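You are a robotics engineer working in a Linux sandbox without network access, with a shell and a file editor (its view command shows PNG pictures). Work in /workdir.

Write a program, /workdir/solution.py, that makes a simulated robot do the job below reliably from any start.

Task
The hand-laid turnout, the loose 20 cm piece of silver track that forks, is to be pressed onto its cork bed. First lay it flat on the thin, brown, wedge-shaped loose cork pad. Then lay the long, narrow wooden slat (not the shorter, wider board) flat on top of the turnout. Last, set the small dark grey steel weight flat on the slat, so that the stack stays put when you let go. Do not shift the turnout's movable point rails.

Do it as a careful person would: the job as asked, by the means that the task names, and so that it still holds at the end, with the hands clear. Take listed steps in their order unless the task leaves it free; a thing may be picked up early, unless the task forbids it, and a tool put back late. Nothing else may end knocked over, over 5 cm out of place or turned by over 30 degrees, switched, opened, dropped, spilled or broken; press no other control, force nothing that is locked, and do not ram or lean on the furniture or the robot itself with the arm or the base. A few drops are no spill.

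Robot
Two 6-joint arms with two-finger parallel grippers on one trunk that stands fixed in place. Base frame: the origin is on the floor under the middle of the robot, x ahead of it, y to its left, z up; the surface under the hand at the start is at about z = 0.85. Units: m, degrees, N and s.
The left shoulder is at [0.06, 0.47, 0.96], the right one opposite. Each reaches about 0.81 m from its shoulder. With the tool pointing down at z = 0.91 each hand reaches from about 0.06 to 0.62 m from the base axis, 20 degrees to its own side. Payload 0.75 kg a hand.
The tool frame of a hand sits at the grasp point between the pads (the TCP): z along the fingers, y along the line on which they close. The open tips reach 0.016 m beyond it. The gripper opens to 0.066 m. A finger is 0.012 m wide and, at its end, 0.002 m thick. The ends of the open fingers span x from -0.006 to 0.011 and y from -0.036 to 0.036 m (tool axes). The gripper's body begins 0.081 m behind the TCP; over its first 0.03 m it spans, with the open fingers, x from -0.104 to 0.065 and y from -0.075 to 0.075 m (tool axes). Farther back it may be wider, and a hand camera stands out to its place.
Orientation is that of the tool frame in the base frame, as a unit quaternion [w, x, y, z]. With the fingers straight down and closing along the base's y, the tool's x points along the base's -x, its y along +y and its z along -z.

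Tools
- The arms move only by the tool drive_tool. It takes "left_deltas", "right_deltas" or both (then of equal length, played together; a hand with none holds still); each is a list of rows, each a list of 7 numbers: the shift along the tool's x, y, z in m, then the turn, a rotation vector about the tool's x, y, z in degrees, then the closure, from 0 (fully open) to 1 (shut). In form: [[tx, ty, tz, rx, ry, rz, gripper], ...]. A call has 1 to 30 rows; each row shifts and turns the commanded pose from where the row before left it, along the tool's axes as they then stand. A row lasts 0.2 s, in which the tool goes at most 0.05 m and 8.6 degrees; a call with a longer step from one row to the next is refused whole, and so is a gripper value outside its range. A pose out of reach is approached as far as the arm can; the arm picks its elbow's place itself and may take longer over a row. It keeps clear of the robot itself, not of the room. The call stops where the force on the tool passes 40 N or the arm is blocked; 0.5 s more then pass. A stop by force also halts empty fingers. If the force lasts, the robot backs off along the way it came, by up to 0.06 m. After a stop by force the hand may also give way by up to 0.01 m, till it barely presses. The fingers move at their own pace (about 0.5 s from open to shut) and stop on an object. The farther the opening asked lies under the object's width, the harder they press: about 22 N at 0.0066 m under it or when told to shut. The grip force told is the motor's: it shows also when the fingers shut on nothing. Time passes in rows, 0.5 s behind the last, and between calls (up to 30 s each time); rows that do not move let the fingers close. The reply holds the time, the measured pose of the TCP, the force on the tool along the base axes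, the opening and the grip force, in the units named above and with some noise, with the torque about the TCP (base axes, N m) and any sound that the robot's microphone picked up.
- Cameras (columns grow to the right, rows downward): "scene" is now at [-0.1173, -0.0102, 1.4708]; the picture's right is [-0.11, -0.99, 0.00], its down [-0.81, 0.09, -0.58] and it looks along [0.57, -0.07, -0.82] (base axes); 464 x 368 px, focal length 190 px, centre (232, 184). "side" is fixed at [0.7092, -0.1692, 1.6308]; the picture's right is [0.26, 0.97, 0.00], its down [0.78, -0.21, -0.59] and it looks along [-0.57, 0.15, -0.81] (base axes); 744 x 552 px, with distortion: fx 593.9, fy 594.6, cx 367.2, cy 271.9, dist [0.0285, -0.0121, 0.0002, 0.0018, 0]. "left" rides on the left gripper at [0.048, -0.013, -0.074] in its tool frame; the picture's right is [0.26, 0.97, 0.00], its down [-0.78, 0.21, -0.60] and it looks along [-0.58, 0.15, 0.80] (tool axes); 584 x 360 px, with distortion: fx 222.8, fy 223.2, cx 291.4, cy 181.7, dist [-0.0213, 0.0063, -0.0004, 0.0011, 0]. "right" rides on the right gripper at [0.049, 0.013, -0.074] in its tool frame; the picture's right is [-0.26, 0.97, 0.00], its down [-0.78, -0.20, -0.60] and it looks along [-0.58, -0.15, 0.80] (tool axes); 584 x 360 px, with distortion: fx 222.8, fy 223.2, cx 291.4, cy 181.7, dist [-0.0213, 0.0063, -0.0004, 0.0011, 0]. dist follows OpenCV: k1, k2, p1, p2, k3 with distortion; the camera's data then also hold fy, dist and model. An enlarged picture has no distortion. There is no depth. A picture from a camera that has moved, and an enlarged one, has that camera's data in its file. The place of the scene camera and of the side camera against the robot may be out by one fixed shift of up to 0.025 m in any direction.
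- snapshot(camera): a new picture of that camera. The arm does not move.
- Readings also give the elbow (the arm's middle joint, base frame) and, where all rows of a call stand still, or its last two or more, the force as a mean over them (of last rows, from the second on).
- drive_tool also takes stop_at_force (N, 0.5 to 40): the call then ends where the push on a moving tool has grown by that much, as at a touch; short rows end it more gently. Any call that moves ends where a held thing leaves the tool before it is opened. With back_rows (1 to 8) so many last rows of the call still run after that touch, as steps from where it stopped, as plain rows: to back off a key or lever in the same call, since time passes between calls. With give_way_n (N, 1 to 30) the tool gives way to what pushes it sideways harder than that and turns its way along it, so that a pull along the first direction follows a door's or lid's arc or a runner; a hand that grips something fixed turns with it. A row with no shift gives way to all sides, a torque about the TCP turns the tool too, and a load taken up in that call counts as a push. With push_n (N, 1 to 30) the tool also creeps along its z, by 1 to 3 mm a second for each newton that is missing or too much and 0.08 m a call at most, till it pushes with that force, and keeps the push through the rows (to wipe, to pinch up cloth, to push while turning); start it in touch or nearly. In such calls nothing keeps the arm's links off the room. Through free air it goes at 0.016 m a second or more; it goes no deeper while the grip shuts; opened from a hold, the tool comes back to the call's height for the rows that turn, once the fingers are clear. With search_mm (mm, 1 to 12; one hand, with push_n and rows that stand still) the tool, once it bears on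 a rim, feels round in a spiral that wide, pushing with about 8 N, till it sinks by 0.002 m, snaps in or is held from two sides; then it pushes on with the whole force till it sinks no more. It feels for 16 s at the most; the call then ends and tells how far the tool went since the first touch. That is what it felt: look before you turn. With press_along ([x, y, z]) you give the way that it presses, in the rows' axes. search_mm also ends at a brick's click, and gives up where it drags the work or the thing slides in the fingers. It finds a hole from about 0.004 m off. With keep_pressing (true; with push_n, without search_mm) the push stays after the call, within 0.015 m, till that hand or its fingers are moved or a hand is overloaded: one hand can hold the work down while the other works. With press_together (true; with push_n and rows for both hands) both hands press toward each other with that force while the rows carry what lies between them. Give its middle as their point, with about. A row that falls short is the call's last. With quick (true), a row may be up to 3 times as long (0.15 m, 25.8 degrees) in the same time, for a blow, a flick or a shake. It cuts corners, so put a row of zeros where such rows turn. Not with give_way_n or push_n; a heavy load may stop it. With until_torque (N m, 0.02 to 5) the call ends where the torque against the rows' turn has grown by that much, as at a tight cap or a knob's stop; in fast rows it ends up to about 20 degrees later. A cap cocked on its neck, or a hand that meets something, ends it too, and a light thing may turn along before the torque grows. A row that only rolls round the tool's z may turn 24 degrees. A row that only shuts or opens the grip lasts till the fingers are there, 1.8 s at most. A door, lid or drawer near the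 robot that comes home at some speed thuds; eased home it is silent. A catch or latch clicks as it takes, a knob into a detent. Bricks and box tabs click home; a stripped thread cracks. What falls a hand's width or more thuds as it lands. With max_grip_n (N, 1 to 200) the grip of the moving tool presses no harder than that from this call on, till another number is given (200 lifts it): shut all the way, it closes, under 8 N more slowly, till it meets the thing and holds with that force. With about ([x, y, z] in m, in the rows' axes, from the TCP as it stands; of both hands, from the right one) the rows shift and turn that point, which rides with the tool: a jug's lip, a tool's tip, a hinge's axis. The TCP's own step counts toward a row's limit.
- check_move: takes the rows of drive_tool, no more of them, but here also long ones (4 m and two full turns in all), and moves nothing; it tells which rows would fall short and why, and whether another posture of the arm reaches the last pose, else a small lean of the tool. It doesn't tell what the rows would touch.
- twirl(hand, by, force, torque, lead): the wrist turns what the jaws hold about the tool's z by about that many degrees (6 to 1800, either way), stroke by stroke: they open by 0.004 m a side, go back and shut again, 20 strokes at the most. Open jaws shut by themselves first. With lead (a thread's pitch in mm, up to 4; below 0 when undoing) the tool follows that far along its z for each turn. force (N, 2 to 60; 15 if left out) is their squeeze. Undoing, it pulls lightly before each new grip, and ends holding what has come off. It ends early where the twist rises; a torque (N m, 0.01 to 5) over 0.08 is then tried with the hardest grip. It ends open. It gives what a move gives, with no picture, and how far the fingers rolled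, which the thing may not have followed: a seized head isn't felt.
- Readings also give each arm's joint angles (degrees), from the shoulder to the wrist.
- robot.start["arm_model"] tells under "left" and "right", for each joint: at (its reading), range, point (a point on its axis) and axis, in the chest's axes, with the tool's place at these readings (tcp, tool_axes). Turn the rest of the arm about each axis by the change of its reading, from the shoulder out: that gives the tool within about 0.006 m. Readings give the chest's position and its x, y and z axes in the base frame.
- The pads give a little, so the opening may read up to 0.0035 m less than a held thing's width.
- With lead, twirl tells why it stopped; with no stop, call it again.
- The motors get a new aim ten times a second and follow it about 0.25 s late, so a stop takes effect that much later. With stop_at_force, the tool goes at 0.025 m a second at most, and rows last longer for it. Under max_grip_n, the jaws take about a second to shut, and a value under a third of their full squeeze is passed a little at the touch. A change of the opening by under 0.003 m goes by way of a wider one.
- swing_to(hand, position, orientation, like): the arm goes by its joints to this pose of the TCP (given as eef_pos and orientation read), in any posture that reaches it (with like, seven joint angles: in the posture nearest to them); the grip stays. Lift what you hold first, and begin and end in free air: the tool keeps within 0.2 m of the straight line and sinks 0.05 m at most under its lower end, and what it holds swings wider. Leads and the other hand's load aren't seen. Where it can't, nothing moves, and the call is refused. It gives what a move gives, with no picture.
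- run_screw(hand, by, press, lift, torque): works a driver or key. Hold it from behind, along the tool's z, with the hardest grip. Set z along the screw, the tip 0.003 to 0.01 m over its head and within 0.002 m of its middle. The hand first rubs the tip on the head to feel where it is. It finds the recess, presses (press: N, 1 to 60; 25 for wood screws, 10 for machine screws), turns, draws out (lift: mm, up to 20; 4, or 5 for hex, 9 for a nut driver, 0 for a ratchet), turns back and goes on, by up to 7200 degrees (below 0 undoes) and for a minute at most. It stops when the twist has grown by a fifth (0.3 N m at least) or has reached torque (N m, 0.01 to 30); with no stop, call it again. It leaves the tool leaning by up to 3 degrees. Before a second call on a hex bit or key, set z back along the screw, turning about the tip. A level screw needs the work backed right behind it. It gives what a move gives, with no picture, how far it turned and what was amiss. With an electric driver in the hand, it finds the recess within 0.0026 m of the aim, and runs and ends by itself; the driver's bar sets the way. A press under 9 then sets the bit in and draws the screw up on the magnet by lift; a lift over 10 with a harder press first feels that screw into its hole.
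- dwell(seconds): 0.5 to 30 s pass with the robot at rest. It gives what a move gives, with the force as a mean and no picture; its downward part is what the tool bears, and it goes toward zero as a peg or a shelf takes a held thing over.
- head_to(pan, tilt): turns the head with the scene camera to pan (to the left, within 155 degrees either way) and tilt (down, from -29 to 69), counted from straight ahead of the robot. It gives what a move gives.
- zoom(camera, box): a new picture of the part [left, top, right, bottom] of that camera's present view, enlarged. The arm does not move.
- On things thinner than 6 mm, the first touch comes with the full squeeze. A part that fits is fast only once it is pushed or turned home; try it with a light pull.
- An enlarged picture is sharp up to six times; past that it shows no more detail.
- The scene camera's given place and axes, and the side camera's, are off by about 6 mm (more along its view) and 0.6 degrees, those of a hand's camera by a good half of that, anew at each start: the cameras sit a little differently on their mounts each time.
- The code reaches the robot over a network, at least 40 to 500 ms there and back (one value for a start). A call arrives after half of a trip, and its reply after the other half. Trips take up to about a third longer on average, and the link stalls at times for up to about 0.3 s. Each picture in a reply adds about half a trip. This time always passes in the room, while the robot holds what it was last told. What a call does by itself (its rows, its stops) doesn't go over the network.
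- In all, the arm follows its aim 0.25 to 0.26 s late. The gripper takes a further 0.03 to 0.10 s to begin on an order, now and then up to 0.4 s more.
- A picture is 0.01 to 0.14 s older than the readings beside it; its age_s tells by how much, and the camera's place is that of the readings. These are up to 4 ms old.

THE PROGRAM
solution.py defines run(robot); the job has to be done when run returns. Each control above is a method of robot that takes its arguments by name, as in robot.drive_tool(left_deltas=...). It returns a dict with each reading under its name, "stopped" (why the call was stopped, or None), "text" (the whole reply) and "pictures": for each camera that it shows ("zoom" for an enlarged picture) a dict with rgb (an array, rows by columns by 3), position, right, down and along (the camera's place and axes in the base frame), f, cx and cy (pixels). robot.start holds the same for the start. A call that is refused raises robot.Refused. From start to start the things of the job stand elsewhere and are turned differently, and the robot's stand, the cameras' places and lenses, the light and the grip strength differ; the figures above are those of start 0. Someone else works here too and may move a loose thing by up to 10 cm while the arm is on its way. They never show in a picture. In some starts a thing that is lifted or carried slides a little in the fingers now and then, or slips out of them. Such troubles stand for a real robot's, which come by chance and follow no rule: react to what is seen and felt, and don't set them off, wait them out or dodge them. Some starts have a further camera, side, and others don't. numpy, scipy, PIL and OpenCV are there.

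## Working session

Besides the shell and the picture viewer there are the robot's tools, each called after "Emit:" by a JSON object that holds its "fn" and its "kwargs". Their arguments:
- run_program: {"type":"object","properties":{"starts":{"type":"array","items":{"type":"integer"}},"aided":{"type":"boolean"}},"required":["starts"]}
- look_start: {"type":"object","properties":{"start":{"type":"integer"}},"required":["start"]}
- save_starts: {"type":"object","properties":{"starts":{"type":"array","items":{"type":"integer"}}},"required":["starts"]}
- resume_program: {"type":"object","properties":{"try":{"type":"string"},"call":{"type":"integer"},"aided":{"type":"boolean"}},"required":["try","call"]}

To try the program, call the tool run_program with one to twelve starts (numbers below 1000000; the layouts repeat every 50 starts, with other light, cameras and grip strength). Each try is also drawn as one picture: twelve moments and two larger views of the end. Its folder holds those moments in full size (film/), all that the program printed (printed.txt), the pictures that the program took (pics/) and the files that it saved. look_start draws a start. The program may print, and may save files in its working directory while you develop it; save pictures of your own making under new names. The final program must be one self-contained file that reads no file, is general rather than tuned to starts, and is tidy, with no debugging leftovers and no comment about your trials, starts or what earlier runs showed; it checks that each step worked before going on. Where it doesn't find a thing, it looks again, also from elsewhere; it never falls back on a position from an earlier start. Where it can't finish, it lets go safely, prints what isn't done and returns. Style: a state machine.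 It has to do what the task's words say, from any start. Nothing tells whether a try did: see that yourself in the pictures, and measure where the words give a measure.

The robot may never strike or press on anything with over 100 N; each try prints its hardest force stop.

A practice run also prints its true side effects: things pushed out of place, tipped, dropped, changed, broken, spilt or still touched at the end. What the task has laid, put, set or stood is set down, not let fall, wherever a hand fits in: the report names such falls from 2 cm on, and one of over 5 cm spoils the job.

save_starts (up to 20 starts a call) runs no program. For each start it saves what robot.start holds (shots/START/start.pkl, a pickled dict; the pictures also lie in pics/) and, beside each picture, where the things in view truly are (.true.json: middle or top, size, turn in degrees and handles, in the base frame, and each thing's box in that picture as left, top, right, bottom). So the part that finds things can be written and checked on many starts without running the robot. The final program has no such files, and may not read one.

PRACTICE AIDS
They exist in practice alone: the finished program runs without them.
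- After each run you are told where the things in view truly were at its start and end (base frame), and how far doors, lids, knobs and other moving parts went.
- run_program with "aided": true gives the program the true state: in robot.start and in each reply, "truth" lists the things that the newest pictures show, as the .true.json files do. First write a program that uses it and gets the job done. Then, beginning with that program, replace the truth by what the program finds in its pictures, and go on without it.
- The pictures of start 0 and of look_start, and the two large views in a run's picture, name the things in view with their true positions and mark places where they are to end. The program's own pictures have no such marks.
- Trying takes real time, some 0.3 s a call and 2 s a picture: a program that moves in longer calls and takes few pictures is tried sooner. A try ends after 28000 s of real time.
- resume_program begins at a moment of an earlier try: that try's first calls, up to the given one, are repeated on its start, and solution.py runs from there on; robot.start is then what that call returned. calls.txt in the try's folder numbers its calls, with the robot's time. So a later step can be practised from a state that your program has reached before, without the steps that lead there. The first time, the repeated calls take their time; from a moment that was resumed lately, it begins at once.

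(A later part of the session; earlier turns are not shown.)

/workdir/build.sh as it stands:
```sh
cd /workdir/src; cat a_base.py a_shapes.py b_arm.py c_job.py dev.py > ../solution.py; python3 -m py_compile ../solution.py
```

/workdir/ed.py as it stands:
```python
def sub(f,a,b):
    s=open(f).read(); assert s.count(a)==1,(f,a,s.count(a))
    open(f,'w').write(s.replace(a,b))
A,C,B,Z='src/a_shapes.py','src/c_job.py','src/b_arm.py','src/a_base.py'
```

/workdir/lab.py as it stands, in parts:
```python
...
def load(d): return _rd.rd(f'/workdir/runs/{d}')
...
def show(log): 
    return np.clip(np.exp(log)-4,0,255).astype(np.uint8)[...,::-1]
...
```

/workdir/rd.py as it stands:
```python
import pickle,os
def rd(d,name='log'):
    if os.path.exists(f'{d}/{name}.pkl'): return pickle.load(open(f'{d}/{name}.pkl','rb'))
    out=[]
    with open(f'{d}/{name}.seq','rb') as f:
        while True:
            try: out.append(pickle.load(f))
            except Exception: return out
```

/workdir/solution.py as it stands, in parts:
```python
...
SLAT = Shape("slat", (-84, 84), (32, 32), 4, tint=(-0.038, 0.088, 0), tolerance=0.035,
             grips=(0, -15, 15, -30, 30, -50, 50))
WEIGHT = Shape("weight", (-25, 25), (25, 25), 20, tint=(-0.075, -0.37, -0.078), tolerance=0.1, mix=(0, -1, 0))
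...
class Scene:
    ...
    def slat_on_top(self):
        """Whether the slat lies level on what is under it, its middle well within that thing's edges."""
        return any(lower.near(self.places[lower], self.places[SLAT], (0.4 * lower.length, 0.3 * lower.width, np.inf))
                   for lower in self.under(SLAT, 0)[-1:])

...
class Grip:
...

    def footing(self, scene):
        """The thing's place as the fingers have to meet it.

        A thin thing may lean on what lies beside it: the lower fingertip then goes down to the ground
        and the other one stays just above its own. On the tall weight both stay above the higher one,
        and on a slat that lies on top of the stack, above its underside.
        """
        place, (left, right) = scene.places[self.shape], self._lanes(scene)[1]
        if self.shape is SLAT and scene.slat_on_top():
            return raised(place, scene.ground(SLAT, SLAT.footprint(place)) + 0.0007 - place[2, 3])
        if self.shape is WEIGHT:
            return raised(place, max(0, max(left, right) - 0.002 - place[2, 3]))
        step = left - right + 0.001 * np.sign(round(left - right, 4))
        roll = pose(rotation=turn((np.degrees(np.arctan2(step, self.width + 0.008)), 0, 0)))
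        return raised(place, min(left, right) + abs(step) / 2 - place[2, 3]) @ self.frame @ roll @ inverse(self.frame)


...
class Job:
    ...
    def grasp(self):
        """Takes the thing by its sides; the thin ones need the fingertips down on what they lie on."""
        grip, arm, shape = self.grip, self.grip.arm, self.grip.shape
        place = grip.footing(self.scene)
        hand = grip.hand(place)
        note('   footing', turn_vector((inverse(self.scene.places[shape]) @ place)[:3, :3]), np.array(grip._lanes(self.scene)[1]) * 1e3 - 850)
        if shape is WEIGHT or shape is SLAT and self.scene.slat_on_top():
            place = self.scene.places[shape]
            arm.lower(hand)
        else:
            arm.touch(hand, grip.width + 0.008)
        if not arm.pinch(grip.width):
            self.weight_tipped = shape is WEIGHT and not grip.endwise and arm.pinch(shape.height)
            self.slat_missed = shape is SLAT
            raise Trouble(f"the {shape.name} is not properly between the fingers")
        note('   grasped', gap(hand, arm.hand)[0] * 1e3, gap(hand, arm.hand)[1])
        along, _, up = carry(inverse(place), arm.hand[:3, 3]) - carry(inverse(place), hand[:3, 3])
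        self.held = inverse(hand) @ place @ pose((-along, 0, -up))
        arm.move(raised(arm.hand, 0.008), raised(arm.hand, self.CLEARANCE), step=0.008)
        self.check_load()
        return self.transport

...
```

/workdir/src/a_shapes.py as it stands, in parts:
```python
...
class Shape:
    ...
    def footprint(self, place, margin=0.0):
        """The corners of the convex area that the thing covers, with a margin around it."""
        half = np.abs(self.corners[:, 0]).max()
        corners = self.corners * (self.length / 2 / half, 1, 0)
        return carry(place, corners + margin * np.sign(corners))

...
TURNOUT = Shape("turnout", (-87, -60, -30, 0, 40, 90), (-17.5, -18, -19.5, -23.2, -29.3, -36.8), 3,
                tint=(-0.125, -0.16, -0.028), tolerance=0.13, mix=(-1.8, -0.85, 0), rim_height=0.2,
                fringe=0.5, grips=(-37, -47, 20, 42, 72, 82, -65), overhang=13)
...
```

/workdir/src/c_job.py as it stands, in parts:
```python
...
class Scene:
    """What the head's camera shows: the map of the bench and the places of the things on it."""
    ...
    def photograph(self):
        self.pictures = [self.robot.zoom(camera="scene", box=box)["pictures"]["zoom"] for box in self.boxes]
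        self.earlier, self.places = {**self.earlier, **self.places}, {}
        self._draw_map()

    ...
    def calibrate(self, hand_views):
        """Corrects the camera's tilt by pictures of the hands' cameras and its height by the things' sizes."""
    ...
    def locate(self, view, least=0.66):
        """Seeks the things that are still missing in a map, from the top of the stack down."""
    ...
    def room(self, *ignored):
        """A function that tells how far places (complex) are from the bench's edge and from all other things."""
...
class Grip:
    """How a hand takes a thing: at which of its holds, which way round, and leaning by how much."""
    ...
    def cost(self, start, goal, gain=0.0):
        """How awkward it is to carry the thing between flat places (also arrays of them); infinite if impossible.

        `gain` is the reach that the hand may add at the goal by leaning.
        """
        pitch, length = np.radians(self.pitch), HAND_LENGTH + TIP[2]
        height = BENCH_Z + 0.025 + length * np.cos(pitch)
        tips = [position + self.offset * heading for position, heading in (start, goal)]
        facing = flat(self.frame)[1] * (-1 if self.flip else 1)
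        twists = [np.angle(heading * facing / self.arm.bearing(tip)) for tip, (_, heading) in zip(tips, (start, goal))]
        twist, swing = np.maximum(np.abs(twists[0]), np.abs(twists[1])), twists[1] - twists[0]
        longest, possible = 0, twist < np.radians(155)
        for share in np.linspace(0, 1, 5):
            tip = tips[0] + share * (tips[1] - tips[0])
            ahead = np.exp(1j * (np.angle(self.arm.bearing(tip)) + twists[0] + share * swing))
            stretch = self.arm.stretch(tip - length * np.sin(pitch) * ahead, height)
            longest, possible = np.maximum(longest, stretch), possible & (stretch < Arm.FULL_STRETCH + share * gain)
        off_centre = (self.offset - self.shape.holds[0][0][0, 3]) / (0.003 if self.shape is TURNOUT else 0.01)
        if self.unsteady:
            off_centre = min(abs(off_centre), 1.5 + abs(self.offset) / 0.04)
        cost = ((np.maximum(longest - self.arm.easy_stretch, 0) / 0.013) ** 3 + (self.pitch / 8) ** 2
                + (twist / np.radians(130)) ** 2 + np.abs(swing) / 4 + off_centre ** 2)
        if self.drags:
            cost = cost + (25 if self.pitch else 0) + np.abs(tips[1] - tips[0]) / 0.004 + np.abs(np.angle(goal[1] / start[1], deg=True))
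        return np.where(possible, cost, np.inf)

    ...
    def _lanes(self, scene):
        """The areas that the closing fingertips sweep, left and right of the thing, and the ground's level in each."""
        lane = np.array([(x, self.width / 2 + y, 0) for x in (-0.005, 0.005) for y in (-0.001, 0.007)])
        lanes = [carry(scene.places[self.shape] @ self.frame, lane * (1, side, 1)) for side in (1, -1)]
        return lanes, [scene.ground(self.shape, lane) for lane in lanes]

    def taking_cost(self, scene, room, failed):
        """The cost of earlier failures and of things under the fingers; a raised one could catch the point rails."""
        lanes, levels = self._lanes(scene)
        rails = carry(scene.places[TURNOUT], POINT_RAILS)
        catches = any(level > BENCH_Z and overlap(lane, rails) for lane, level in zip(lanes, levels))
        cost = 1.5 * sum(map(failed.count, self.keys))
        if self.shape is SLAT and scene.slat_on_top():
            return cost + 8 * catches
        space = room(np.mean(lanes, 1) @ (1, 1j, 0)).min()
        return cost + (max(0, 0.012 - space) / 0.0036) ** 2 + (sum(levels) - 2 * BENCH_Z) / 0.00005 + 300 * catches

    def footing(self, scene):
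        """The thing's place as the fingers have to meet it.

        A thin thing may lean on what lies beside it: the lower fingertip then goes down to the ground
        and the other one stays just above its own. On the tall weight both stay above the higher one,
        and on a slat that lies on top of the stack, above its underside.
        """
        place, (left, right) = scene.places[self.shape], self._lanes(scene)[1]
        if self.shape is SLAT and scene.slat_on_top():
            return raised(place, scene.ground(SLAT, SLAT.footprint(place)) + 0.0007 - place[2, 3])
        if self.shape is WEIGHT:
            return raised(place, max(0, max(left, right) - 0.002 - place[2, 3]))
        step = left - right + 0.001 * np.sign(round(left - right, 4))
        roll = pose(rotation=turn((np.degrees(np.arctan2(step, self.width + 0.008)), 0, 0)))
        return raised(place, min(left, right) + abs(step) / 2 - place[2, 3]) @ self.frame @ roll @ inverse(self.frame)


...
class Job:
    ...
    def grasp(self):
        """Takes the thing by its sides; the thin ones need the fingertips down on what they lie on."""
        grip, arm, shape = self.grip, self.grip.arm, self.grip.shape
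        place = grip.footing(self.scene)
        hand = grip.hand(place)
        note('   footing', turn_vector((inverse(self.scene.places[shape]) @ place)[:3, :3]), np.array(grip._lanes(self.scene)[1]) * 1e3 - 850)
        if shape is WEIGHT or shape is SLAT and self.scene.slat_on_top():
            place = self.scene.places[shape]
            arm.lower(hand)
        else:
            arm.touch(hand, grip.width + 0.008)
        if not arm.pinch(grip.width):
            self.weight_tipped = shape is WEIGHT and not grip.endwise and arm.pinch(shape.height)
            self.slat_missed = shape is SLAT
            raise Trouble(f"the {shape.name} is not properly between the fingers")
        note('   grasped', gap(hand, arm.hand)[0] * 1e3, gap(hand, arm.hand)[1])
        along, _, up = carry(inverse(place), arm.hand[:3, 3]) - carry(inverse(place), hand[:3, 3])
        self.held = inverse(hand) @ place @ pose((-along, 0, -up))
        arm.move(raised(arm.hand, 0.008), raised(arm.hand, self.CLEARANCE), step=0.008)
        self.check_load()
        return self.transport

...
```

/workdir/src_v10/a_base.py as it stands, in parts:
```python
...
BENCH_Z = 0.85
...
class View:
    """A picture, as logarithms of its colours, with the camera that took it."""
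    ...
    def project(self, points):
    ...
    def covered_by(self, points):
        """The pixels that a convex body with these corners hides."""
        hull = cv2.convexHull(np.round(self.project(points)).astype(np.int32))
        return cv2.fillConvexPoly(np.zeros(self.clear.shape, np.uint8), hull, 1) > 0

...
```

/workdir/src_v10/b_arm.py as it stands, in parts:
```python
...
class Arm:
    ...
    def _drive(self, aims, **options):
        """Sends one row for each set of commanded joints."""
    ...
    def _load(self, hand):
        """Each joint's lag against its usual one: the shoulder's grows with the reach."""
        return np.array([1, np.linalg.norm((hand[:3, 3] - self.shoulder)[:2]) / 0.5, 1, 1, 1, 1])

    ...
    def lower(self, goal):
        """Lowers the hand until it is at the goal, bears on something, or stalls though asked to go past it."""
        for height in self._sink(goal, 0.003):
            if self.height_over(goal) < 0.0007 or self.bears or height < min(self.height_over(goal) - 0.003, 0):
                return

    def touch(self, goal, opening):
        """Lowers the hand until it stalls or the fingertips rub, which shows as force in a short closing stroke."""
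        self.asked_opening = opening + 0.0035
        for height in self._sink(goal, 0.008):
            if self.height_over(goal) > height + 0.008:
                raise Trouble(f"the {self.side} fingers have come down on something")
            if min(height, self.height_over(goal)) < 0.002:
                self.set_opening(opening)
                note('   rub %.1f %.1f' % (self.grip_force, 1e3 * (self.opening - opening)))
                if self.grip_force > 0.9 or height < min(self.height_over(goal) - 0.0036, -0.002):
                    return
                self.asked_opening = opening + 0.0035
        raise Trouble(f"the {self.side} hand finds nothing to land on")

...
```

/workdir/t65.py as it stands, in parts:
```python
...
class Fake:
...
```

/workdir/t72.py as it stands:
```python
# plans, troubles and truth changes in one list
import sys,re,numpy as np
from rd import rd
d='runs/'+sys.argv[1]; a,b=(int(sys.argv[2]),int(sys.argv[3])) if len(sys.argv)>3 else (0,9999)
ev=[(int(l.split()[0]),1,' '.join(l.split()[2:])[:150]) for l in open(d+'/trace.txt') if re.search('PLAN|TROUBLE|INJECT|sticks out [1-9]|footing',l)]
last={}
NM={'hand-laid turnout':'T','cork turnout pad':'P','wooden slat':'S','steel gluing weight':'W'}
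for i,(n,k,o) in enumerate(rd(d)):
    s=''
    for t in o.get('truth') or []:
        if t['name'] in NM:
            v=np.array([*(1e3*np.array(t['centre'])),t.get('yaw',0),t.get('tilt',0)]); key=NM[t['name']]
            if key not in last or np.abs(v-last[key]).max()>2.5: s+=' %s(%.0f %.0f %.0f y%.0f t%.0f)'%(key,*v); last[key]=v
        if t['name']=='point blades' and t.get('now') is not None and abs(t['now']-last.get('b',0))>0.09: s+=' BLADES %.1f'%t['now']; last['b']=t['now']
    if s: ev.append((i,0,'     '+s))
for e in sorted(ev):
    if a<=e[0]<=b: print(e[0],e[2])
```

```bash
cd /workdir; for a in "53 244" "59 231" "64 237" "66 243" "72 215"; do set -- $a; echo == $1; awk -v c=$2 '$1>c+5 && $1<c+17' runs/025_start$1/trace.txt | grep -E "down|pinch|squeeze|grasped" | cut -c1-90 | tail -5; awk -v c=$2 '$1<c' runs/025_start$1/trace.txt | grep -B4 grasped | grep -E "grasped" | tail -3 | sed 's/.*grasped *\[\([^]]*\)\].*/\1/' | awk '{printf "bench z %s  ", $3} END{print ""}'; done; awk '$1>=44 && $1<=57' runs/025_start59/trace.txt | cut -c1-100; python3 t72.py 025_start59 38 60
```

```text
== 53
254 415.9    down 0.7 [0.43 0.15 1.11] [ 0.21 -0.03  0.26]
255 416.9    down -0.3 [ 0.54  0.25 -0.09] [ 0.21 -0.03  0.25]
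256 418.8    pinch 7 31.3 5.6
257 419.6    squeeze 31.0 31.8
257 419.6    grasped [-0.66 -0.24 -2.39] [0.04 0.13 0.17]
bench z 0.3  bench z 0.52  bench z 0.6  
== 59
240 423.0    down -0.5 [-0.66 -0.    0.71] [-0.07  0.14  0.2 ]
241 424.3    down -1.5 [-0.26 -0.    0.11] [-0.07  0.14  0.2 ]
242 426.4    pinch 7 31.7 4.9
243 427.6    squeeze 30.7 27.7
243 427.6    grasped [-0.34 -0.1  -2.31] [ 0.1  -0.01  0.02]
bench z 0.28  bench z -0.16  bench z 0.55  
== 64
246 401.8    down 2.0 [-0.25  1.62  2.1 ] [ 0.16 -0.01  0.04]
247 402.8    down 1.0 [-0.16  1.43  0.5 ] [ 0.16 -0.01 -0.11]
248 404.7    pinch 7 31.3 8.3
249 405.7    squeeze 30.7 31.8
249 405.7    grasped [-1.04  0.12 -0.78] [-0.01  0.14 -0.1 ]
bench z 0.33  bench z 0.71  bench z 0.47  
== 66
253 478.8    down 0.5 [1.12 1.3  2.23] [ 0.03 -0.47 -0.29]
254 480.2    down -0.5 [-0.22  0.05 -0.08] [-0.07 -0.13 -0.27]
255 482.4    pinch 7 31.3 7.9
256 483.5    squeeze 30.8 32.1
256 483.5    grasped [-1.18 -0.82 -3.29] [-0.2   0.34 -0.22]
bench z -0.19  bench z 0.67  bench z -0.37  
== 72
223 357.1    down 3.5 [ 0.63 -0.9   2.49] [-0.27  0.34  0.05]
224 358.1    down 1.3 [0.2  0.41 0.57] [0.28 0.   0.06]
225 360.0    pinch 7 31.4 6.4
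226 360.8    squeeze 30.9 21.4
226 360.8    grasped [-0.72  0.52 -0.93] [ 0.2  -0.13  0.18]
bench z 0.68  bench z 0.84  bench z 0.8  
 44  96.7    look [0.11 0.23 0.03] [-0.04  0.02  0.12] False
 44  96.7    confirm turnout [1.2  1.5  1.02] score 0.73 share 1.00
 44  96.7    settle [  0.81  -1.27 -13.91] [ 0.07 -0.3  -0.18]
 45  98.9    settle [ 0.28 -0.46 -9.77] [-0.15 -0.02 -0.22]
 45  98.9 grasp
 45  98.9    footing [0. 0. 0.] [0. 0.]
 46 100.4    down 6.5 [-0.14  0.43  6.44] [ 0.35 -0.25 -0.04]
 47 101.7    down 4.3 [0.65 0.25 4.66] [ 0.21 -0.07  0.04]
 48 102.8    down 2.8 [0.76 1.42 3.96] [ 0.11 -0.15  0.03]
 49 104.2    down 1.8 [-0.45 -0.14  1.2 ] [-0.02  0.19  0.03]
 50 105.1    rub 0.4 0.6
 51 106.2    down -0.6 [-0.36 -0.58  0.27] [-0.37  0.06  0.02]
 52 107.1    rub 3.9 0.9
 53 113.3    pinch 7 18.4 3.0
 54 114.8    squeeze 16.6 27.7
 54 114.8    grasped [ 0.06 -0.48  0.26] [-0.14 -0.05 -0.06]
 56 116.7    look [ 0.12 -0.2  -0.12] [ 0.02  0.01 -0.03] False
 56 116.7 transport
 56 116.7    way 0.15 direct 0.15 0j 0.5
 56 116.7    travel [28, 28, 27]
40 PLAN turnout right offset -0.065 flip 0 pitch 0 spot [ 0.38 -0.17 0.85] 75 cost 31.7
45 footing [0. 0. 0.] [0. 0.]
54       BLADES 0.3
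55       T(422 -163 877 y-8 t90)
57       T(383 -151 880 y-11 t90)
58       T(385 -150 869 y-11 t90)
60       T(385 -151 862 y-11 t90)
```

```bash
cd /workdir; python3 - <<'E'
from ed import *
sub(C,'''        if self.unsteady:
            off_centre = min(abs(off_centre), 1.5 + abs(self.offset) / 0.04)
''','''        if self.shape is TURNOUT:
            off_centre = 1.5 + self.offset / 0.04 if self.offset > 0 else max(off_centre, -6)
''')
sub(C,"SLAT.footprint(place)) + 0.0007 -","SLAT.footprint(place)) + 0.0012 -")
sub(C,'''            arm.lower(hand)
        else:
''','''            arm.lower(hand)
            arm.rest()
        else:
''')
sub(B,'''    def touch(self''','''    def rest(self):
        """Takes the lead out of the joints' commands, so that the hand does not creep on."""
        self._drive([self.joints - self._load(self.hand) * self.lag.mean(0)])
        self.way = np.zeros(6)

    def touch(self''')
sub(C,'''        """The cost of earlier failures and of things under the fingers; a raised one could catch the point rails."""
''','''        """The cost of earlier failures and of what is under the fingers; a raised one could catch the point rails."""
''')
sub(C,'''        return cost + (max(0, 0.012 - space) / 0.0036) ** 2 + (sum(levels) - 2 * BENCH_Z) / 0.00005 + 300 * catches
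''','''        past_edge = not scene.bench.clear[scene.bench.covered_by(np.vstack(lanes))].all()
        return (cost + (max(0, 0.012 - space) / 0.0036) ** 2 + (sum(levels) - 2 * BENCH_Z) / 0.00005
                + 300 * (catches or past_edge))
''')
E
python3 - <<'E'
import sys; sys.path.insert(0,'/workdir')
from t65 import *
L=load('025_start79'); r=Fake(L); sc=Scene(r)
sc.calibrate([View(L[0][2]['pictures'][s]) for s in ('left','right')])
sc.photograph(); sc.photograph(); sc.locate(sc.bench)
im=show(sc.bench.log).copy(); c,_=cv2.findContours(sc.bench.clear.astype(np.uint8),cv2.RETR_LIST,cv2.CHAIN_APPROX_NONE); cv2.drawContours(im,c,-1,(0,0,255),1)
for h in TURNOUT.holds:
    g=Grip(None,TURNOUT,h,0,0); lanes,lv=g._lanes(sc); m=sc.bench.covered_by(np.vstack(lanes)); print(g.offset,lv,g.taking_cost(sc,sc.room(TURNOUT),[]))
    for l in lanes: cv2.polylines(im,[cv2.convexHull(np.round(sc.bench.project(l)).astype(np.int32))],True,(255,0,0),1)
cv2.imwrite('/tmp/v.png',cv2.resize(im[:260,250:520][::-1,::-1],None,fx=3,fy=3,interpolation=cv2.INTER_NEAREST))
E
```

```text
-0.037055351439555136 [0.85, 0.85] 311.1111
-0.04705438048346174 [0.85, 0.85] 311.1111
0.020052983157384307 [0.85, 0.85] 0.0
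0.04211113066692273 [0.85, 0.85] 0.0
0.0721885959492344 [0.85, 0.85] 0.0
0.08221441771000496 [0.85, 0.85] 0.0
-0.06504841539039469 [0.85, 0.85] 311.1111
```

View /tmp/v.png

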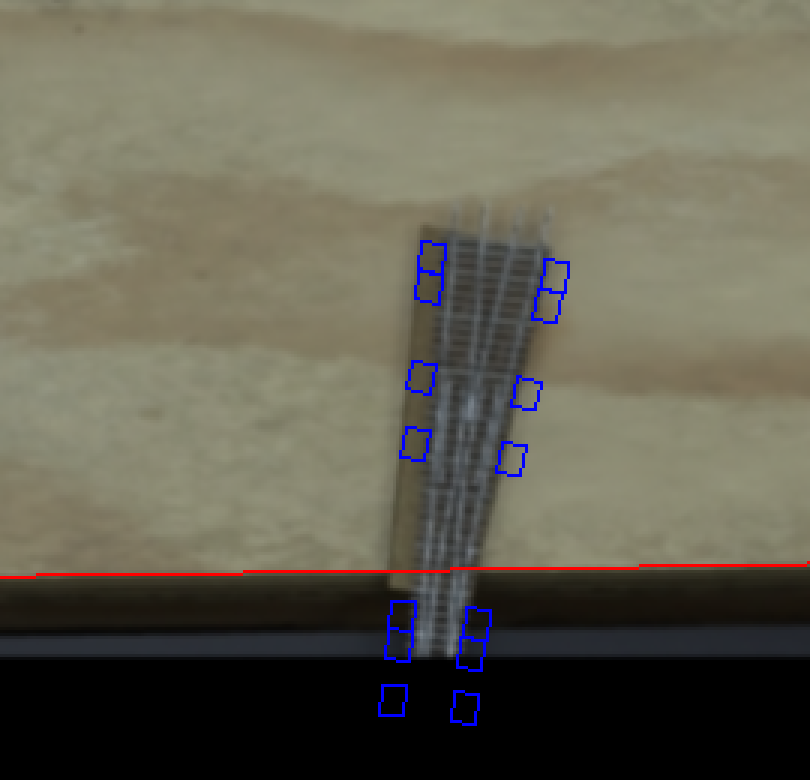

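```bash
cd /workdir; python3 - <<'E'
from ed import *
sub(C,'''        past_edge = not scene.bench.clear[scene.bench.covered_by(np.vstack(lanes))].all()
        return (cost + (max(0, 0.012 - space) / 0.0036) ** 2 + (sum(levels) - 2 * BENCH_Z) / 0.00005
                + 300 * (catches or past_edge))
''','''        return cost + (max(0, 0.012 - space) / 0.0036) ** 2 + (sum(levels) - 2 * BENCH_Z) / 0.00005 + 300 * catches
''')
sub(C,'''    def footing(self''','''    def hovers(self, scene):
        """Whether the fingertips stop in the air: on the weight, on top of the stack and past the bench's edge."""
        over_bench = scene.bench.clear[scene.bench.covered_by(np.vstack(self._lanes(scene)[0]))].any()
        return self.shape is WEIGHT or self.shape is SLAT and scene.slat_on_top() or not over_bench

    def footing(self''')
sub(C,"        if shape is WEIGHT or shape is SLAT and self.scene.slat_on_top():\n            place","        if grip.hovers(self.scene):\n            place")
E
cp -r src src_v11; sh build.sh; cat >> solution.py <<'E'
ODD_SEED = 1
ODD_KINDS = lambda rng: ['T2', rng.choice(['T1', 'T3']), 'S1', 'S3', rng.choice(['S1', 'S2', 'S3'])]
E
cat src/x_odd.py >> solution.py; python3 -m py_compile solution.py
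```

```text
(no output)
```

Emit:
{"fn": "run_program", "kwargs": {"starts": [79,55,68,69,73,76,78,61], "aided": true}}

```text
start 79: the program ran to its end; ended at 838 s after 514 calls; force stops 0; side effects: none; picture: runs/026_start79/film.png
truly, at the start (base frame, m): hand-laid turnout middle [0.309, -0.06, 0.851], turned -90.0 degrees; cork turnout pad middle [0.241, -0.129, 0.851], turned -14.0 degrees; wooden slat middle [0.442, 0.059, 0.852], turned 57.0 degrees; steel gluing weight middle [0.333, 0.057, 0.86], turned -40.0 degrees; point blades middle [0.276, -0.052, 0.852], turned to 0.0 degrees (shut 0.0, open 1.0); throw bar middle [0.223, -0.049, 0.851], slid to 0.0 (shut 0.0, open 0.002); basswood tie board middle [0.472, -0.38, 0.851], turned -90.0 degrees; needle file middle [0.579, -0.089, 0.851], turned -55.0 degrees; sanding block middle [0.485, 0.275, 0.865], turned -86.0 degrees; glue spreader middle [0.56, 0.08, 0.852], turned -90.0 degrees; scrap of sandpaper middle [0.57, 0.026, 0.852]; black plastic chip middle [0.677, -0.098, 0.851], turned -90.0 degrees; art brush middle [0.34, -0.535, 0.855], turned -2.0 degrees; yellow foam shim middle [0.671, -0.041, 0.851], turned -90.0 degrees; track cleaning block middle [0.565, 0.28, 0.859], turned -82.0 degrees; tie stain jar lid middle [0.34, -0.61, 0.895], turned -90.0 degrees
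truly, at the end (base frame, m): hand-laid turnout middle [0.239, -0.14, 0.854], turned -97.0 degrees; cork turnout pad middle [0.24, -0.132, 0.851], turned -14.0 degrees; wooden slat middle [0.24, -0.133, 0.858], turned 170.0 degrees; steel gluing weight middle [0.239, -0.133, 0.87], turned -10.0 degrees; art brush middle [0.34, -0.535, 0.855], turned -2.0 degrees; tie stain jar lid middle [0.34, -0.61, 0.895], turned -90.0 degrees; basswood tie board middle [0.472, -0.38, 0.851], turned -90.0 degrees; sanding block middle [0.485, 0.275, 0.865], turned -86.0 degrees; tie stain jar middle [0.34, -0.61, 0.874], turned -90.0 degrees; point blades middle [0.207, -0.128, 0.855], turned to 1.3 degrees (shut 0.0, open 1.0); pencil middle [0.465, 0.5, 0.854], turned -87.0 degrees; throw bar middle [0.156, -0.117, 0.854], slid to 0.002 (shut 0.0, open 0.002); offcut of ties middle [0.515, 0.46, 0.851], turned -75.0 degrees; spool of solder middle [0.548, 0.38, 0.866], turned -90.0 degrees; offcut of ties middle [0.53, 0.495, 0.851], turned -35.0 degrees; teaspoon middle [0.24, -0.65, 0.857], turned -85.0 degrees
truly, parts that move: point blades turns from 0 (shut) to 1 (open) degrees: 0 at the start, 0 to 1.3 on the way, 1.3 at the end; throw bar slides from 0 (shut) to 2 (open) mm: 0 at the start, 0 to 2 on the way, 2 at the end; nippers handle turns from 0 (shut) to 56 (open) degrees: -0 at the start, -0 to -0 on the way, -0 at the end
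approach: the turnout is not where it was
grasp: right arm: stopped in row 4 (right hand): the held thing left the tool; the commanded pose is now the measured one
transport: right arm: stopped in row 1 (right hand): the held thing left the tool; the commanded pose is now the measured one
Done: turnout on the cork pad, slat on the turnout, weight on the slat.

start 55: the program ran to its end; ended at 917 s after 526 calls; force stops 0; side effects: none; picture: runs/026_start55/film.png
truly, at the start (base frame, m): hand-laid turnout middle [0.359, -0.06, 0.851], turned -90.0 degrees; cork turnout pad middle [0.366, -0.191, 0.851], turned -11.0 degrees; wooden slat middle [0.395, 0.201, 0.852], turned 123.0 degrees; steel gluing weight middle [0.288, 0.06, 0.86], turned 4.0 degrees; point blades middle [0.326, -0.052, 0.852], turned to 0.0 degrees (shut 0.0, open 1.0); throw bar middle [0.273, -0.048, 0.851], slid to 0.0 (shut 0.0, open 0.002); sanding block middle [0.535, 0.275, 0.865], turned -86.0 degrees; tie stub middle [0.585, 0.074, 0.851], turned -40.0 degrees; glue spreader middle [0.61, 0.08, 0.852], turned -90.0 degrees; needle file middle [0.629, -0.088, 0.851], turned -55.0 degrees; basswood tie board middle [0.522, -0.38, 0.851], turned -90.0 degrees; track cleaning block middle [0.615, 0.28, 0.859], turned -82.0 degrees; scrap of sandpaper middle [0.62, 0.026, 0.852]; spool of solder middle [0.598, 0.38, 0.866], turned -90.0 degrees; offcut of ties middle [0.565, 0.46, 0.851], turned -75.0 degrees; pencil middle [0.515, 0.5, 0.854], turned -87.0 degrees
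truly, at the end (base frame, m): hand-laid turnout middle [0.365, -0.203, 0.854], turned -94.0 degrees; cork turnout pad middle [0.364, -0.194, 0.851], turned -10.0 degrees; wooden slat middle [0.364, -0.197, 0.858], turned -5.0 degrees; steel gluing weight middle [0.364, -0.198, 0.87], turned -5.0 degrees; throw bar middle [0.28, -0.186, 0.854], slid to 0.0 (shut 0.0, open 0.002); point blades middle [0.332, -0.193, 0.855], turned to 0.0 degrees (shut 0.0, open 1.0); art brush middle [0.39, -0.535, 0.855], turned -2.0 degrees; tie stain jar lid middle [0.39, -0.61, 0.895], turned -90.0 degrees; tie stain jar middle [0.39, -0.61, 0.874], turned -90.0 degrees; basswood tie board middle [0.522, -0.38, 0.851], turned -90.0 degrees; sanding block middle [0.535, 0.275, 0.865], turned -86.0 degrees; pencil middle [0.515, 0.5, 0.854], turned -87.0 degrees; teaspoon middle [0.29, -0.65, 0.857], turned -85.0 degrees; offcut of ties middle [0.565, 0.46, 0.851], turned -75.0 degrees; spool of solder middle [0.598, 0.38, 0.866], turned -90.0 degrees; tumbler middle [0.49, -0.65, 0.896], turned -90.0 degrees
truly, parts that move: point blades turns from 0 (shut) to 1 (open) degrees: 0 at the start, 0 to 0 on the way, 0 at the end; throw bar slides from 0 (shut) to 2 (open) mm: 0 at the start, 0 to 0 on the way, 0 at the end; nippers handle turns from 0 (shut) to 56 (open) degrees: -0 at the start, -0 to -0 on the way, -0 at the end
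approach: the turnout is not where it was
transport: right arm: stopped in row 11 (right hand): the held thing left the tool; the commanded pose is now the measured one
transport: right arm: stopped in row 6 (right hand): the held thing left the tool; the commanded pose is now the measured one
transport: right arm: stopped in row 8 (right hand): the held thing left the tool; the commanded pose is now the measured one
Done: turnout on the cork pad, slat on the turnout, weight on the slat.

start 68: the program ran to its end; ended at 1034 s after 644 calls; force stops 0; side effects: none; picture: runs/026_start68/film.png
truly, at the start (base frame, m): hand-laid turnout middle [0.359, -0.06, 0.851], turned -90.0 degrees; cork turnout pad middle [0.433, -0.215, 0.851], turned 35.0 degrees; wooden slat middle [0.445, 0.177, 0.852], turned 91.0 degrees; steel gluing weight middle [0.343, 0.097, 0.86], turned 141.0 degrees; point blades middle [0.326, -0.052, 0.852], turned to 0.0 degrees (shut 0.0, open 1.0); throw bar middle [0.273, -0.049, 0.851], slid to 0.0 (shut 0.0, open 0.002); basswood tie board middle [0.522, -0.38, 0.851], turned -90.0 degrees; needle file middle [0.629, -0.089, 0.851], turned -55.0 degrees; sanding block middle [0.535, 0.275, 0.865], turned -86.0 degrees; scrap of sandpaper middle [0.62, 0.026, 0.852]; glue spreader middle [0.61, 0.08, 0.852], turned -90.0 degrees; art brush middle [0.39, -0.535, 0.855], turned -2.0 degrees; track cleaning block middle [0.615, 0.28, 0.859], turned -82.0 degrees; white styrene chip middle [0.712, -0.053, 0.851], turned -90.0 degrees
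truly, at the end (base frame, m): hand-laid turnout middle [0.439, -0.224, 0.854], turned -49.0 degrees; cork turnout pad middle [0.432, -0.216, 0.851], turned 35.0 degrees; wooden slat middle [0.433, -0.217, 0.858], turned 38.0 degrees; steel gluing weight middle [0.433, -0.215, 0.87], turned 38.0 degrees; point blades middle [0.408, -0.24, 0.855], turned to 0.0 degrees (shut 0.0, open 1.0); art brush middle [0.39, -0.535, 0.855], turned -2.0 degrees; tie stain jar lid middle [0.39, -0.61, 0.895], turned -90.0 degrees; basswood tie board middle [0.522, -0.38, 0.851], turned -90.0 degrees; tie stain jar middle [0.39, -0.61, 0.874], turned -90.0 degrees; sanding block middle [0.535, 0.275, 0.865], turned -86.0 degrees; pencil middle [0.515, 0.5, 0.854], turned -87.0 degrees; teaspoon middle [0.29, -0.65, 0.857], turned -85.0 degrees; spool of solder middle [0.598, 0.38, 0.866], turned -90.0 degrees; tumbler middle [0.49, -0.65, 0.896], turned -90.0 degrees; track cleaning block middle [0.615, 0.28, 0.859], turned -82.0 degrees
truly, parts that move: point blades turns from 0 (shut) to 1 (open) degrees: 0 at the start, 0 to 0 on the way, 0 at the end; throw bar slides from 0 (shut) to 2 (open) mm: 0 at the start, 0 to 0 on the way, 0 at the end; nippers handle turns from 0 (shut) to 56 (open) degrees: -0 at the start, -0 to -0 on the way, -0 at the end
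transport: right arm: stopped in row 8 (right hand): the held thing left the tool; the commanded pose is now the measured one
grasp: left arm: stopped in row 6 (left hand): the held thing left the tool; the commanded pose is now the measured one
transport: left arm: stopped in row 10 (left hand): the held thing left the tool; the commanded pose is now the measured one
transport: right arm: stopped in row 11 (right hand): the held thing left the tool; the commanded pose is now the measured one
transport: right arm: stopped in row 13 (right hand): the held thing left the tool; the commanded pose is now the measured one
Done: turnout on the cork pad, slat on the turnout, weight on the slat.

start 69: the program ran to its end; ended at 1061 s after 575 calls; force stops 0; side effects: none; picture: runs/026_start69/film.png
truly, at the start (base frame, m): hand-laid turnout middle [0.309, -0.06, 0.851], turned -90.0 degrees; cork turnout pad middle [0.404, -0.184, 0.851], turned -81.0 degrees; wooden slat middle [0.411, 0.137, 0.852], turned 180.0 degrees; steel gluing weight middle [0.419, 0.041, 0.86], turned 174.0 degrees; point blades middle [0.276, -0.052, 0.852], turned to 0.0 degrees (shut 0.0, open 1.0); throw bar middle [0.223, -0.048, 0.851], slid to 0.0 (shut 0.0, open 0.002); sanding block middle [0.485, 0.275, 0.865], turned -86.0 degrees; tie stub middle [0.535, 0.074, 0.851], turned -40.0 degrees; glue spreader middle [0.56, 0.08, 0.852], turned -90.0 degrees; scrap of sandpaper middle [0.57, 0.026, 0.852]; track cleaning block middle [0.565, 0.28, 0.859], turned -82.0 degrees; needle file middle [0.579, -0.088, 0.851], turned -55.0 degrees; basswood tie board middle [0.472, -0.38, 0.851], turned -90.0 degrees; spool of solder middle [0.548, 0.38, 0.866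], turned -90.0 degrees; nippers handle middle [0.674, 0.12, 0.857], turned to -0.0 degrees (shut 0.0, open 56.0); pencil middle [0.465, 0.5, 0.854], turned -87.0 degrees
truly, at the end (base frame, m): hand-laid turnout middle [0.399, -0.186, 0.854], turned -164.0 degrees; cork turnout pad middle [0.407, -0.183, 0.851], turned -81.0 degrees; wooden slat middle [0.402, -0.181, 0.858], turned 103.0 degrees; steel gluing weight middle [0.402, -0.183, 0.87], turned 103.0 degrees; art brush middle [0.34, -0.535, 0.855], turned -2.0 degrees; tie stain jar lid middle [0.34, -0.61, 0.895], turned -90.0 degrees; basswood tie board middle [0.472, -0.38, 0.851], turned -90.0 degrees; sanding block middle [0.485, 0.275, 0.865], turned -86.0 degrees; tie stain jar middle [0.34, -0.61, 0.874], turned -90.0 degrees; pencil middle [0.465, 0.5, 0.854], turned -87.0 degrees; point blades middle [0.398, -0.152, 0.855], turned to 1.0 degrees (shut 0.0, open 1.0); spool of solder middle [0.548, 0.38, 0.866], turned -90.0 degrees; throw bar middle [0.388, -0.101, 0.854], slid to 0.0016 (shut 0.0, open 0.002); teaspoon middle [0.24, -0.65, 0.857], turned -85.0 degrees; tumbler middle [0.44, -0.65, 0.896], turned -90.0 degrees; track cleaning block middle [0.565, 0.28, 0.859], turned -82.0 degrees
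truly, parts that move: point blades turns from 0 (shut) to 1 (open) degrees: 0 at the start, 0 to 1.2 on the way, 1 at the end; throw bar slides from 0 (shut) to 2 (open) mm: 0 at the start, 0 to 1.8 on the way, 1.6 at the end; nippers handle turns from 0 (shut) to 56 (open) degrees: -0 at the start, -0 to -0 on the way, -0 at the end
grasp: right arm: stopped in row 4 (right hand): the held thing left the tool; the commanded pose is now the measured one
transport: right arm: stopped in row 1 (right hand): the held thing left the tool; the commanded pose is now the measured one
grasp: right arm: stopped in row 6 (right hand): the held thing left the tool; the commanded pose is now the measured one
transport: left arm: stopped in row 12 (left hand): the held thing left the tool; the commanded pose is now the measured one
Done: turnout on the cork pad, slat on the turnout, weight on the slat.

start 73: the program ran to its end; ended at 921 s after 501 calls; force stops 0; side effects: none; picture: runs/026_start73/film.png
truly, at the start (base frame, m): hand-laid turnout middle [0.359, -0.01, 0.851], turned -90.0 degrees; cork turnout pad middle [0.429, -0.158, 0.851], turned -157.0 degrees; wooden slat middle [0.519, 0.098, 0.852], turned -98.0 degrees; steel gluing weight middle [0.37, 0.111, 0.86], turned 91.0 degrees; point blades middle [0.326, -0.002, 0.852], turned to 0.0 degrees (shut 0.0, open 1.0); throw bar middle [0.273, 0.002, 0.851], slid to 0.0 (shut 0.0, open 0.002); sanding block middle [0.535, 0.325, 0.865], turned -86.0 degrees; basswood tie board middle [0.522, -0.33, 0.851], turned -90.0 degrees; tie stub middle [0.585, 0.124, 0.851], turned -40.0 degrees; dried glue flake middle [0.626, -0.066, 0.85], turned -90.0 degrees; needle file middle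 [0.629, -0.038, 0.851], turned -55.0 degrees; glue spreader middle [0.61, 0.13, 0.852], turned -90.0 degrees; scrap of sandpaper middle [0.62, 0.076, 0.852]; track cleaning block middle [0.615, 0.33, 0.859], turned -82.0 degrees; art brush middle [0.39, -0.485, 0.855], turned -2.0 degrees; white styrene chip middle [0.712, -0.003, 0.851], turned -90.0 degrees
truly, at the end (base frame, m): hand-laid turnout middle [0.424, -0.149, 0.854], turned 120.0 degrees; cork turnout pad middle [0.429, -0.158, 0.851], turned -157.0 degrees; wooden slat middle [0.425, -0.154, 0.858], turned -153.0 degrees; steel gluing weight middle [0.426, -0.154, 0.87], turned 26.0 degrees; tie stain jar lid middle [0.39, -0.56, 0.895], turned -90.0 degrees; art brush middle [0.39, -0.485, 0.855], turned -2.0 degrees; tie stain jar middle [0.39, -0.56, 0.874], turned -90.0 degrees; teaspoon middle [0.29, -0.6, 0.857], turned -85.0 degrees; basswood tie board middle [0.522, -0.33, 0.851], turned -90.0 degrees; sanding block middle [0.535, 0.325, 0.865], turned -86.0 degrees; point blades middle [0.457, -0.139, 0.855], turned to 0.0 degrees (shut 0.0, open 1.0); tumbler middle [0.49, -0.6, 0.896], turned -90.0 degrees; paper cup middle [0.39, -0.69, 0.906], turned -90.0 degrees; pencil middle [0.515, 0.55, 0.854], turned -87.0 degrees; spool of solder middle [0.598, 0.43, 0.866], turned -90.0 degrees; throw bar middle [0.504, -0.116, 0.854], slid to 0.0 (shut 0.0, open 0.002)
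truly, parts that move: point blades turns from 0 (shut) to 1 (open) degrees: 0 at the start, 0 to 0 on the way, 0 at the end; throw bar slides from 0 (shut) to 2 (open) mm: 0 at the start, 0 to 0 on the way, 0 at the end; nippers handle turns from 0 (shut) to 56 (open) degrees: -0 at the start, -0 to -0 on the way, -0 at the end
Done: turnout on the cork pad, slat on the turnout, weight on the slat.

start 76: the program ran to its end; ended at 933 s after 542 calls; force stops 0; side effects: none; picture: runs/026_start76/film.png
truly, at the start (base frame, m): hand-laid turnout middle [0.409, -0.06, 0.851], turned -90.0 degrees; cork turnout pad middle [0.414, -0.167, 0.851], turned -21.0 degrees; wooden slat middle [0.497, 0.058, 0.852], turned -71.0 degrees; steel gluing weight middle [0.362, 0.106, 0.86], turned 58.0 degrees; point blades middle [0.376, -0.052, 0.852], turned to 0.0 degrees (shut 0.0, open 1.0); throw bar middle [0.323, -0.049, 0.851], slid to 0.0 (shut 0.0, open 0.002); basswood tie board middle [0.572, -0.38, 0.851], turned -90.0 degrees; sanding block middle [0.585, 0.275, 0.865], turned -86.0 degrees; needle file middle [0.679, -0.089, 0.851], turned -55.0 degrees; glue spreader middle [0.66, 0.08, 0.852], turned -90.0 degrees; scrap of sandpaper middle [0.67, 0.026, 0.852]; art brush middle [0.44, -0.535, 0.855], turned -2.0 degrees; track cleaning block middle [0.665, 0.28, 0.859], turned -82.0 degrees; spool of solder middle [0.648, 0.38, 0.866], turned -90.0 degrees; tie stain jar lid middle [0.44, -0.61, 0.895], turned -90.0 degrees; black plastic chip middle [0.777, -0.098, 0.851], turned -90.0 degrees
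truly, at the end (base frame, m): hand-laid turnout middle [0.407, -0.185, 0.854], turned -111.0 degrees; cork turnout pad middle [0.411, -0.174, 0.851], turned -28.0 degrees; wooden slat middle [0.408, -0.176, 0.858], turned 156.0 degrees; steel gluing weight middle [0.409, -0.177, 0.87], turned -24.0 degrees; point blades middle [0.379, -0.165, 0.855], turned to 1.2 degrees (shut 0.0, open 1.0); throw bar middle [0.332, -0.142, 0.854], slid to 0.0018 (shut 0.0, open 0.002); art brush middle [0.44, -0.535, 0.855], turned -2.0 degrees; tie stain jar lid middle [0.44, -0.61, 0.895], turned -90.0 degrees; tie stain jar middle [0.44, -0.61, 0.874], turned -90.0 degrees; basswood tie board middle [0.572, -0.38, 0.851], turned -90.0 degrees; teaspoon middle [0.34, -0.65, 0.857], turned -85.0 degrees; sanding block middle [0.585, 0.275, 0.865], turned -86.0 degrees; pencil middle [0.565, 0.5, 0.854], turned -87.0 degrees
truly, parts that move: point blades turns from 0 (shut) to 1 (open) degrees: 0 at the start, 0 to 1.2 on the way, 1.2 at the end; throw bar slides from 0 (shut) to 2 (open) mm: 0 at the start, 0 to 1.8 on the way, 1.8 at the end; nippers handle turns from 0 (shut) to 56 (open) degrees: -0 at the start, -0 to -0 on the way, -0 at the end
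approach: the turnout is not where it was
transport: right arm: stopped in row 18 (right hand): the held thing left the tool; the commanded pose is now the measured one
Done: turnout on the cork pad, slat on the turnout, weight on the slat.

start 78: the program ran to its end; ended at 837 s after 519 calls; force stops 0; side effects: none; picture: runs/026_start78/film.png
truly, at the start (base frame, m): hand-laid turnout middle [0.359, -0.01, 0.851], turned -90.0 degrees; cork turnout pad middle [0.413, -0.151, 0.851], turned 157.0 degrees; wooden slat middle [0.51, 0.086, 0.852], turned -81.0 degrees; steel gluing weight middle [0.294, 0.045, 0.86], turned 25.0 degrees; point blades middle [0.326, -0.002, 0.852], turned to 0.0 degrees (shut 0.0, open 1.0); throw bar middle [0.273, 0.001, 0.851], slid to 0.0 (shut 0.0, open 0.002); basswood tie board middle [0.522, -0.33, 0.851], turned -90.0 degrees; tie stub middle [0.585, 0.124, 0.851], turned -40.0 degrees; sanding block middle [0.535, 0.325, 0.865], turned -86.0 degrees; glue spreader middle [0.61, 0.13, 0.852], turned -90.0 degrees; scrap of sandpaper middle [0.62, 0.076, 0.852]; art brush middle [0.39, -0.485, 0.855], turned -2.0 degrees; needle file middle [0.629, -0.039, 0.851], turned -55.0 degrees; track cleaning block middle [0.615, 0.33, 0.859], turned -82.0 degrees; tie stain jar lid middle [0.39, -0.56, 0.895], turned -90.0 degrees; tie stain jar middle [0.39, -0.56, 0.874], turned -90.0 degrees
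truly, at the end (base frame, m): hand-laid turnout middle [0.412, -0.141, 0.854], turned 74.0 degrees; cork turnout pad middle [0.414, -0.15, 0.851], turned 157.0 degrees; wooden slat middle [0.408, -0.147, 0.858], turned -19.0 degrees; steel gluing weight middle [0.407, -0.149, 0.87], turned -19.0 degrees; tie stain jar lid middle [0.39, -0.56, 0.895], turned -90.0 degrees; art brush middle [0.39, -0.485, 0.855], turned -2.0 degrees; tie stain jar middle [0.39, -0.56, 0.874], turned -90.0 degrees; teaspoon middle [0.29, -0.6, 0.857], turned -85.0 degrees; sanding block middle [0.535, 0.325, 0.865], turned -86.0 degrees; basswood tie board middle [0.522, -0.33, 0.851], turned -90.0 degrees; point blades middle [0.441, -0.158, 0.855], turned to 0.0 degrees (shut 0.0, open 1.0); throw bar middle [0.491, -0.175, 0.854], slid to 0.0 (shut 0.0, open 0.002); tumbler middle [0.49, -0.6, 0.896], turned -90.0 degrees; pencil middle [0.515, 0.55, 0.854], turned -87.0 degrees; paper cup middle [0.39, -0.69, 0.906], turned -90.0 degrees; offcut of ties middle [0.565, 0.51, 0.851], turned -75.0 degrees
truly, parts that move: point blades turns from 0 (shut) to 1 (open) degrees: 0 at the start, 0 to 0 on the way, 0 at the end; throw bar slides from 0 (shut) to 2 (open) mm: 0 at the start, 0 to 0 on the way, 0 at the end; nippers handle turns from 0 (shut) to 56 (open) degrees: -0 at the start, -0 to -0 on the way, -0 at the end
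transport: right arm: stopped in row 8 (right hand): the held thing left the tool; the commanded pose is now the measured one
transport: right arm: stopped in row 8 (right hand): the held thing left the tool; the commanded pose is now the measured one
Done: turnout on the cork pad, slat on the turnout, weight on the slat.

start 61: the program ran to its end; ended at 1023 s after 627 calls; force stops 0; side effects: none; picture: runs/026_start61/film.png
truly, at the start (base frame, m): hand-laid turnout middle [0.309, -0.01, 0.851], turned -90.0 degrees; cork turnout pad middle [0.295, -0.114, 0.851], turned 2.0 degrees; wooden slat middle [0.417, 0.205, 0.852], turned 168.0 degrees; steel gluing weight middle [0.265, 0.197, 0.86], turned -25.0 degrees; point blades middle [0.276, -0.002, 0.852], turned to 0.0 degrees (shut 0.0, open 1.0); sanding block middle [0.485, 0.325, 0.865], turned -86.0 degrees; throw bar middle [0.223, 0.001, 0.851], slid to 0.0 (shut 0.0, open 0.002); track cleaning block middle [0.565, 0.33, 0.859], turned -82.0 degrees; spool of solder middle [0.548, 0.43, 0.866], turned -90.0 degrees; needle file middle [0.579, -0.039, 0.851], turned -55.0 degrees; glue spreader middle [0.56, 0.13, 0.852], turned -90.0 degrees; pencil middle [0.465, 0.55, 0.854], turned -87.0 degrees; scrap of sandpaper middle [0.57, 0.076, 0.852]; basswood tie board middle [0.472, -0.33, 0.851], turned -90.0 degrees; nippers handle middle [0.674, 0.17, 0.857], turned to -0.0 degrees (shut 0.0, open 56.0); white styrene chip middle [0.662, -0.003, 0.851], turned -90.0 degrees
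truly, at the end (base frame, m): hand-laid turnout middle [0.3, -0.123, 0.854], turned -81.0 degrees; cork turnout pad middle [0.295, -0.114, 0.851], turned 2.0 degrees; wooden slat middle [0.294, -0.116, 0.858], turned -175.0 degrees; steel gluing weight middle [0.294, -0.117, 0.87], turned 6.0 degrees; art brush middle [0.34, -0.485, 0.855], turned -2.0 degrees; tie stain jar lid middle [0.34, -0.56, 0.895], turned -90.0 degrees; tie stain jar middle [0.34, -0.56, 0.874], turned -90.0 degrees; basswood tie board middle [0.472, -0.33, 0.851], turned -90.0 degrees; sanding block middle [0.485, 0.325, 0.865], turned -86.0 degrees; point blades middle [0.266, -0.12, 0.855], turned to 0.0 degrees (shut 0.0, open 1.0); throw bar middle [0.213, -0.125, 0.854], slid to 0.0 (shut 0.0, open 0.002); teaspoon middle [0.24, -0.6, 0.857], turned -85.0 degrees; tumbler middle [0.44, -0.6, 0.896], turned -90.0 degrees; pencil middle [0.465, 0.55, 0.854], turned -87.0 degrees; paper cup middle [0.34, -0.69, 0.906], turned -90.0 degrees; spool of solder middle [0.548, 0.43, 0.866], turned -90.0 degrees
truly, parts that move: point blades turns from 0 (shut) to 1 (open) degrees: 0 at the start, 0 to 0 on the way, 0 at the end; throw bar slides from 0 (shut) to 2 (open) mm: 0 at the start, 0 to 0 on the way, 0 at the end; nippers handle turns from 0 (shut) to 56 (open) degrees: -0 at the start, -0 to -0 on the way, -0 at the end
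transport: right arm: stopped in row 6 (right hand): the held thing left the tool; the commanded pose is now the measured one
transport: left arm: stopped in row 13 (left hand): the held thing left the tool; the commanded pose is now the measured one
transport: right arm: stopped in row 7 (right hand): the held thing left the tool; the commanded pose is now the measured one
Done: turnout on the cork pad, slat on the turnout, weight on the slat.
```

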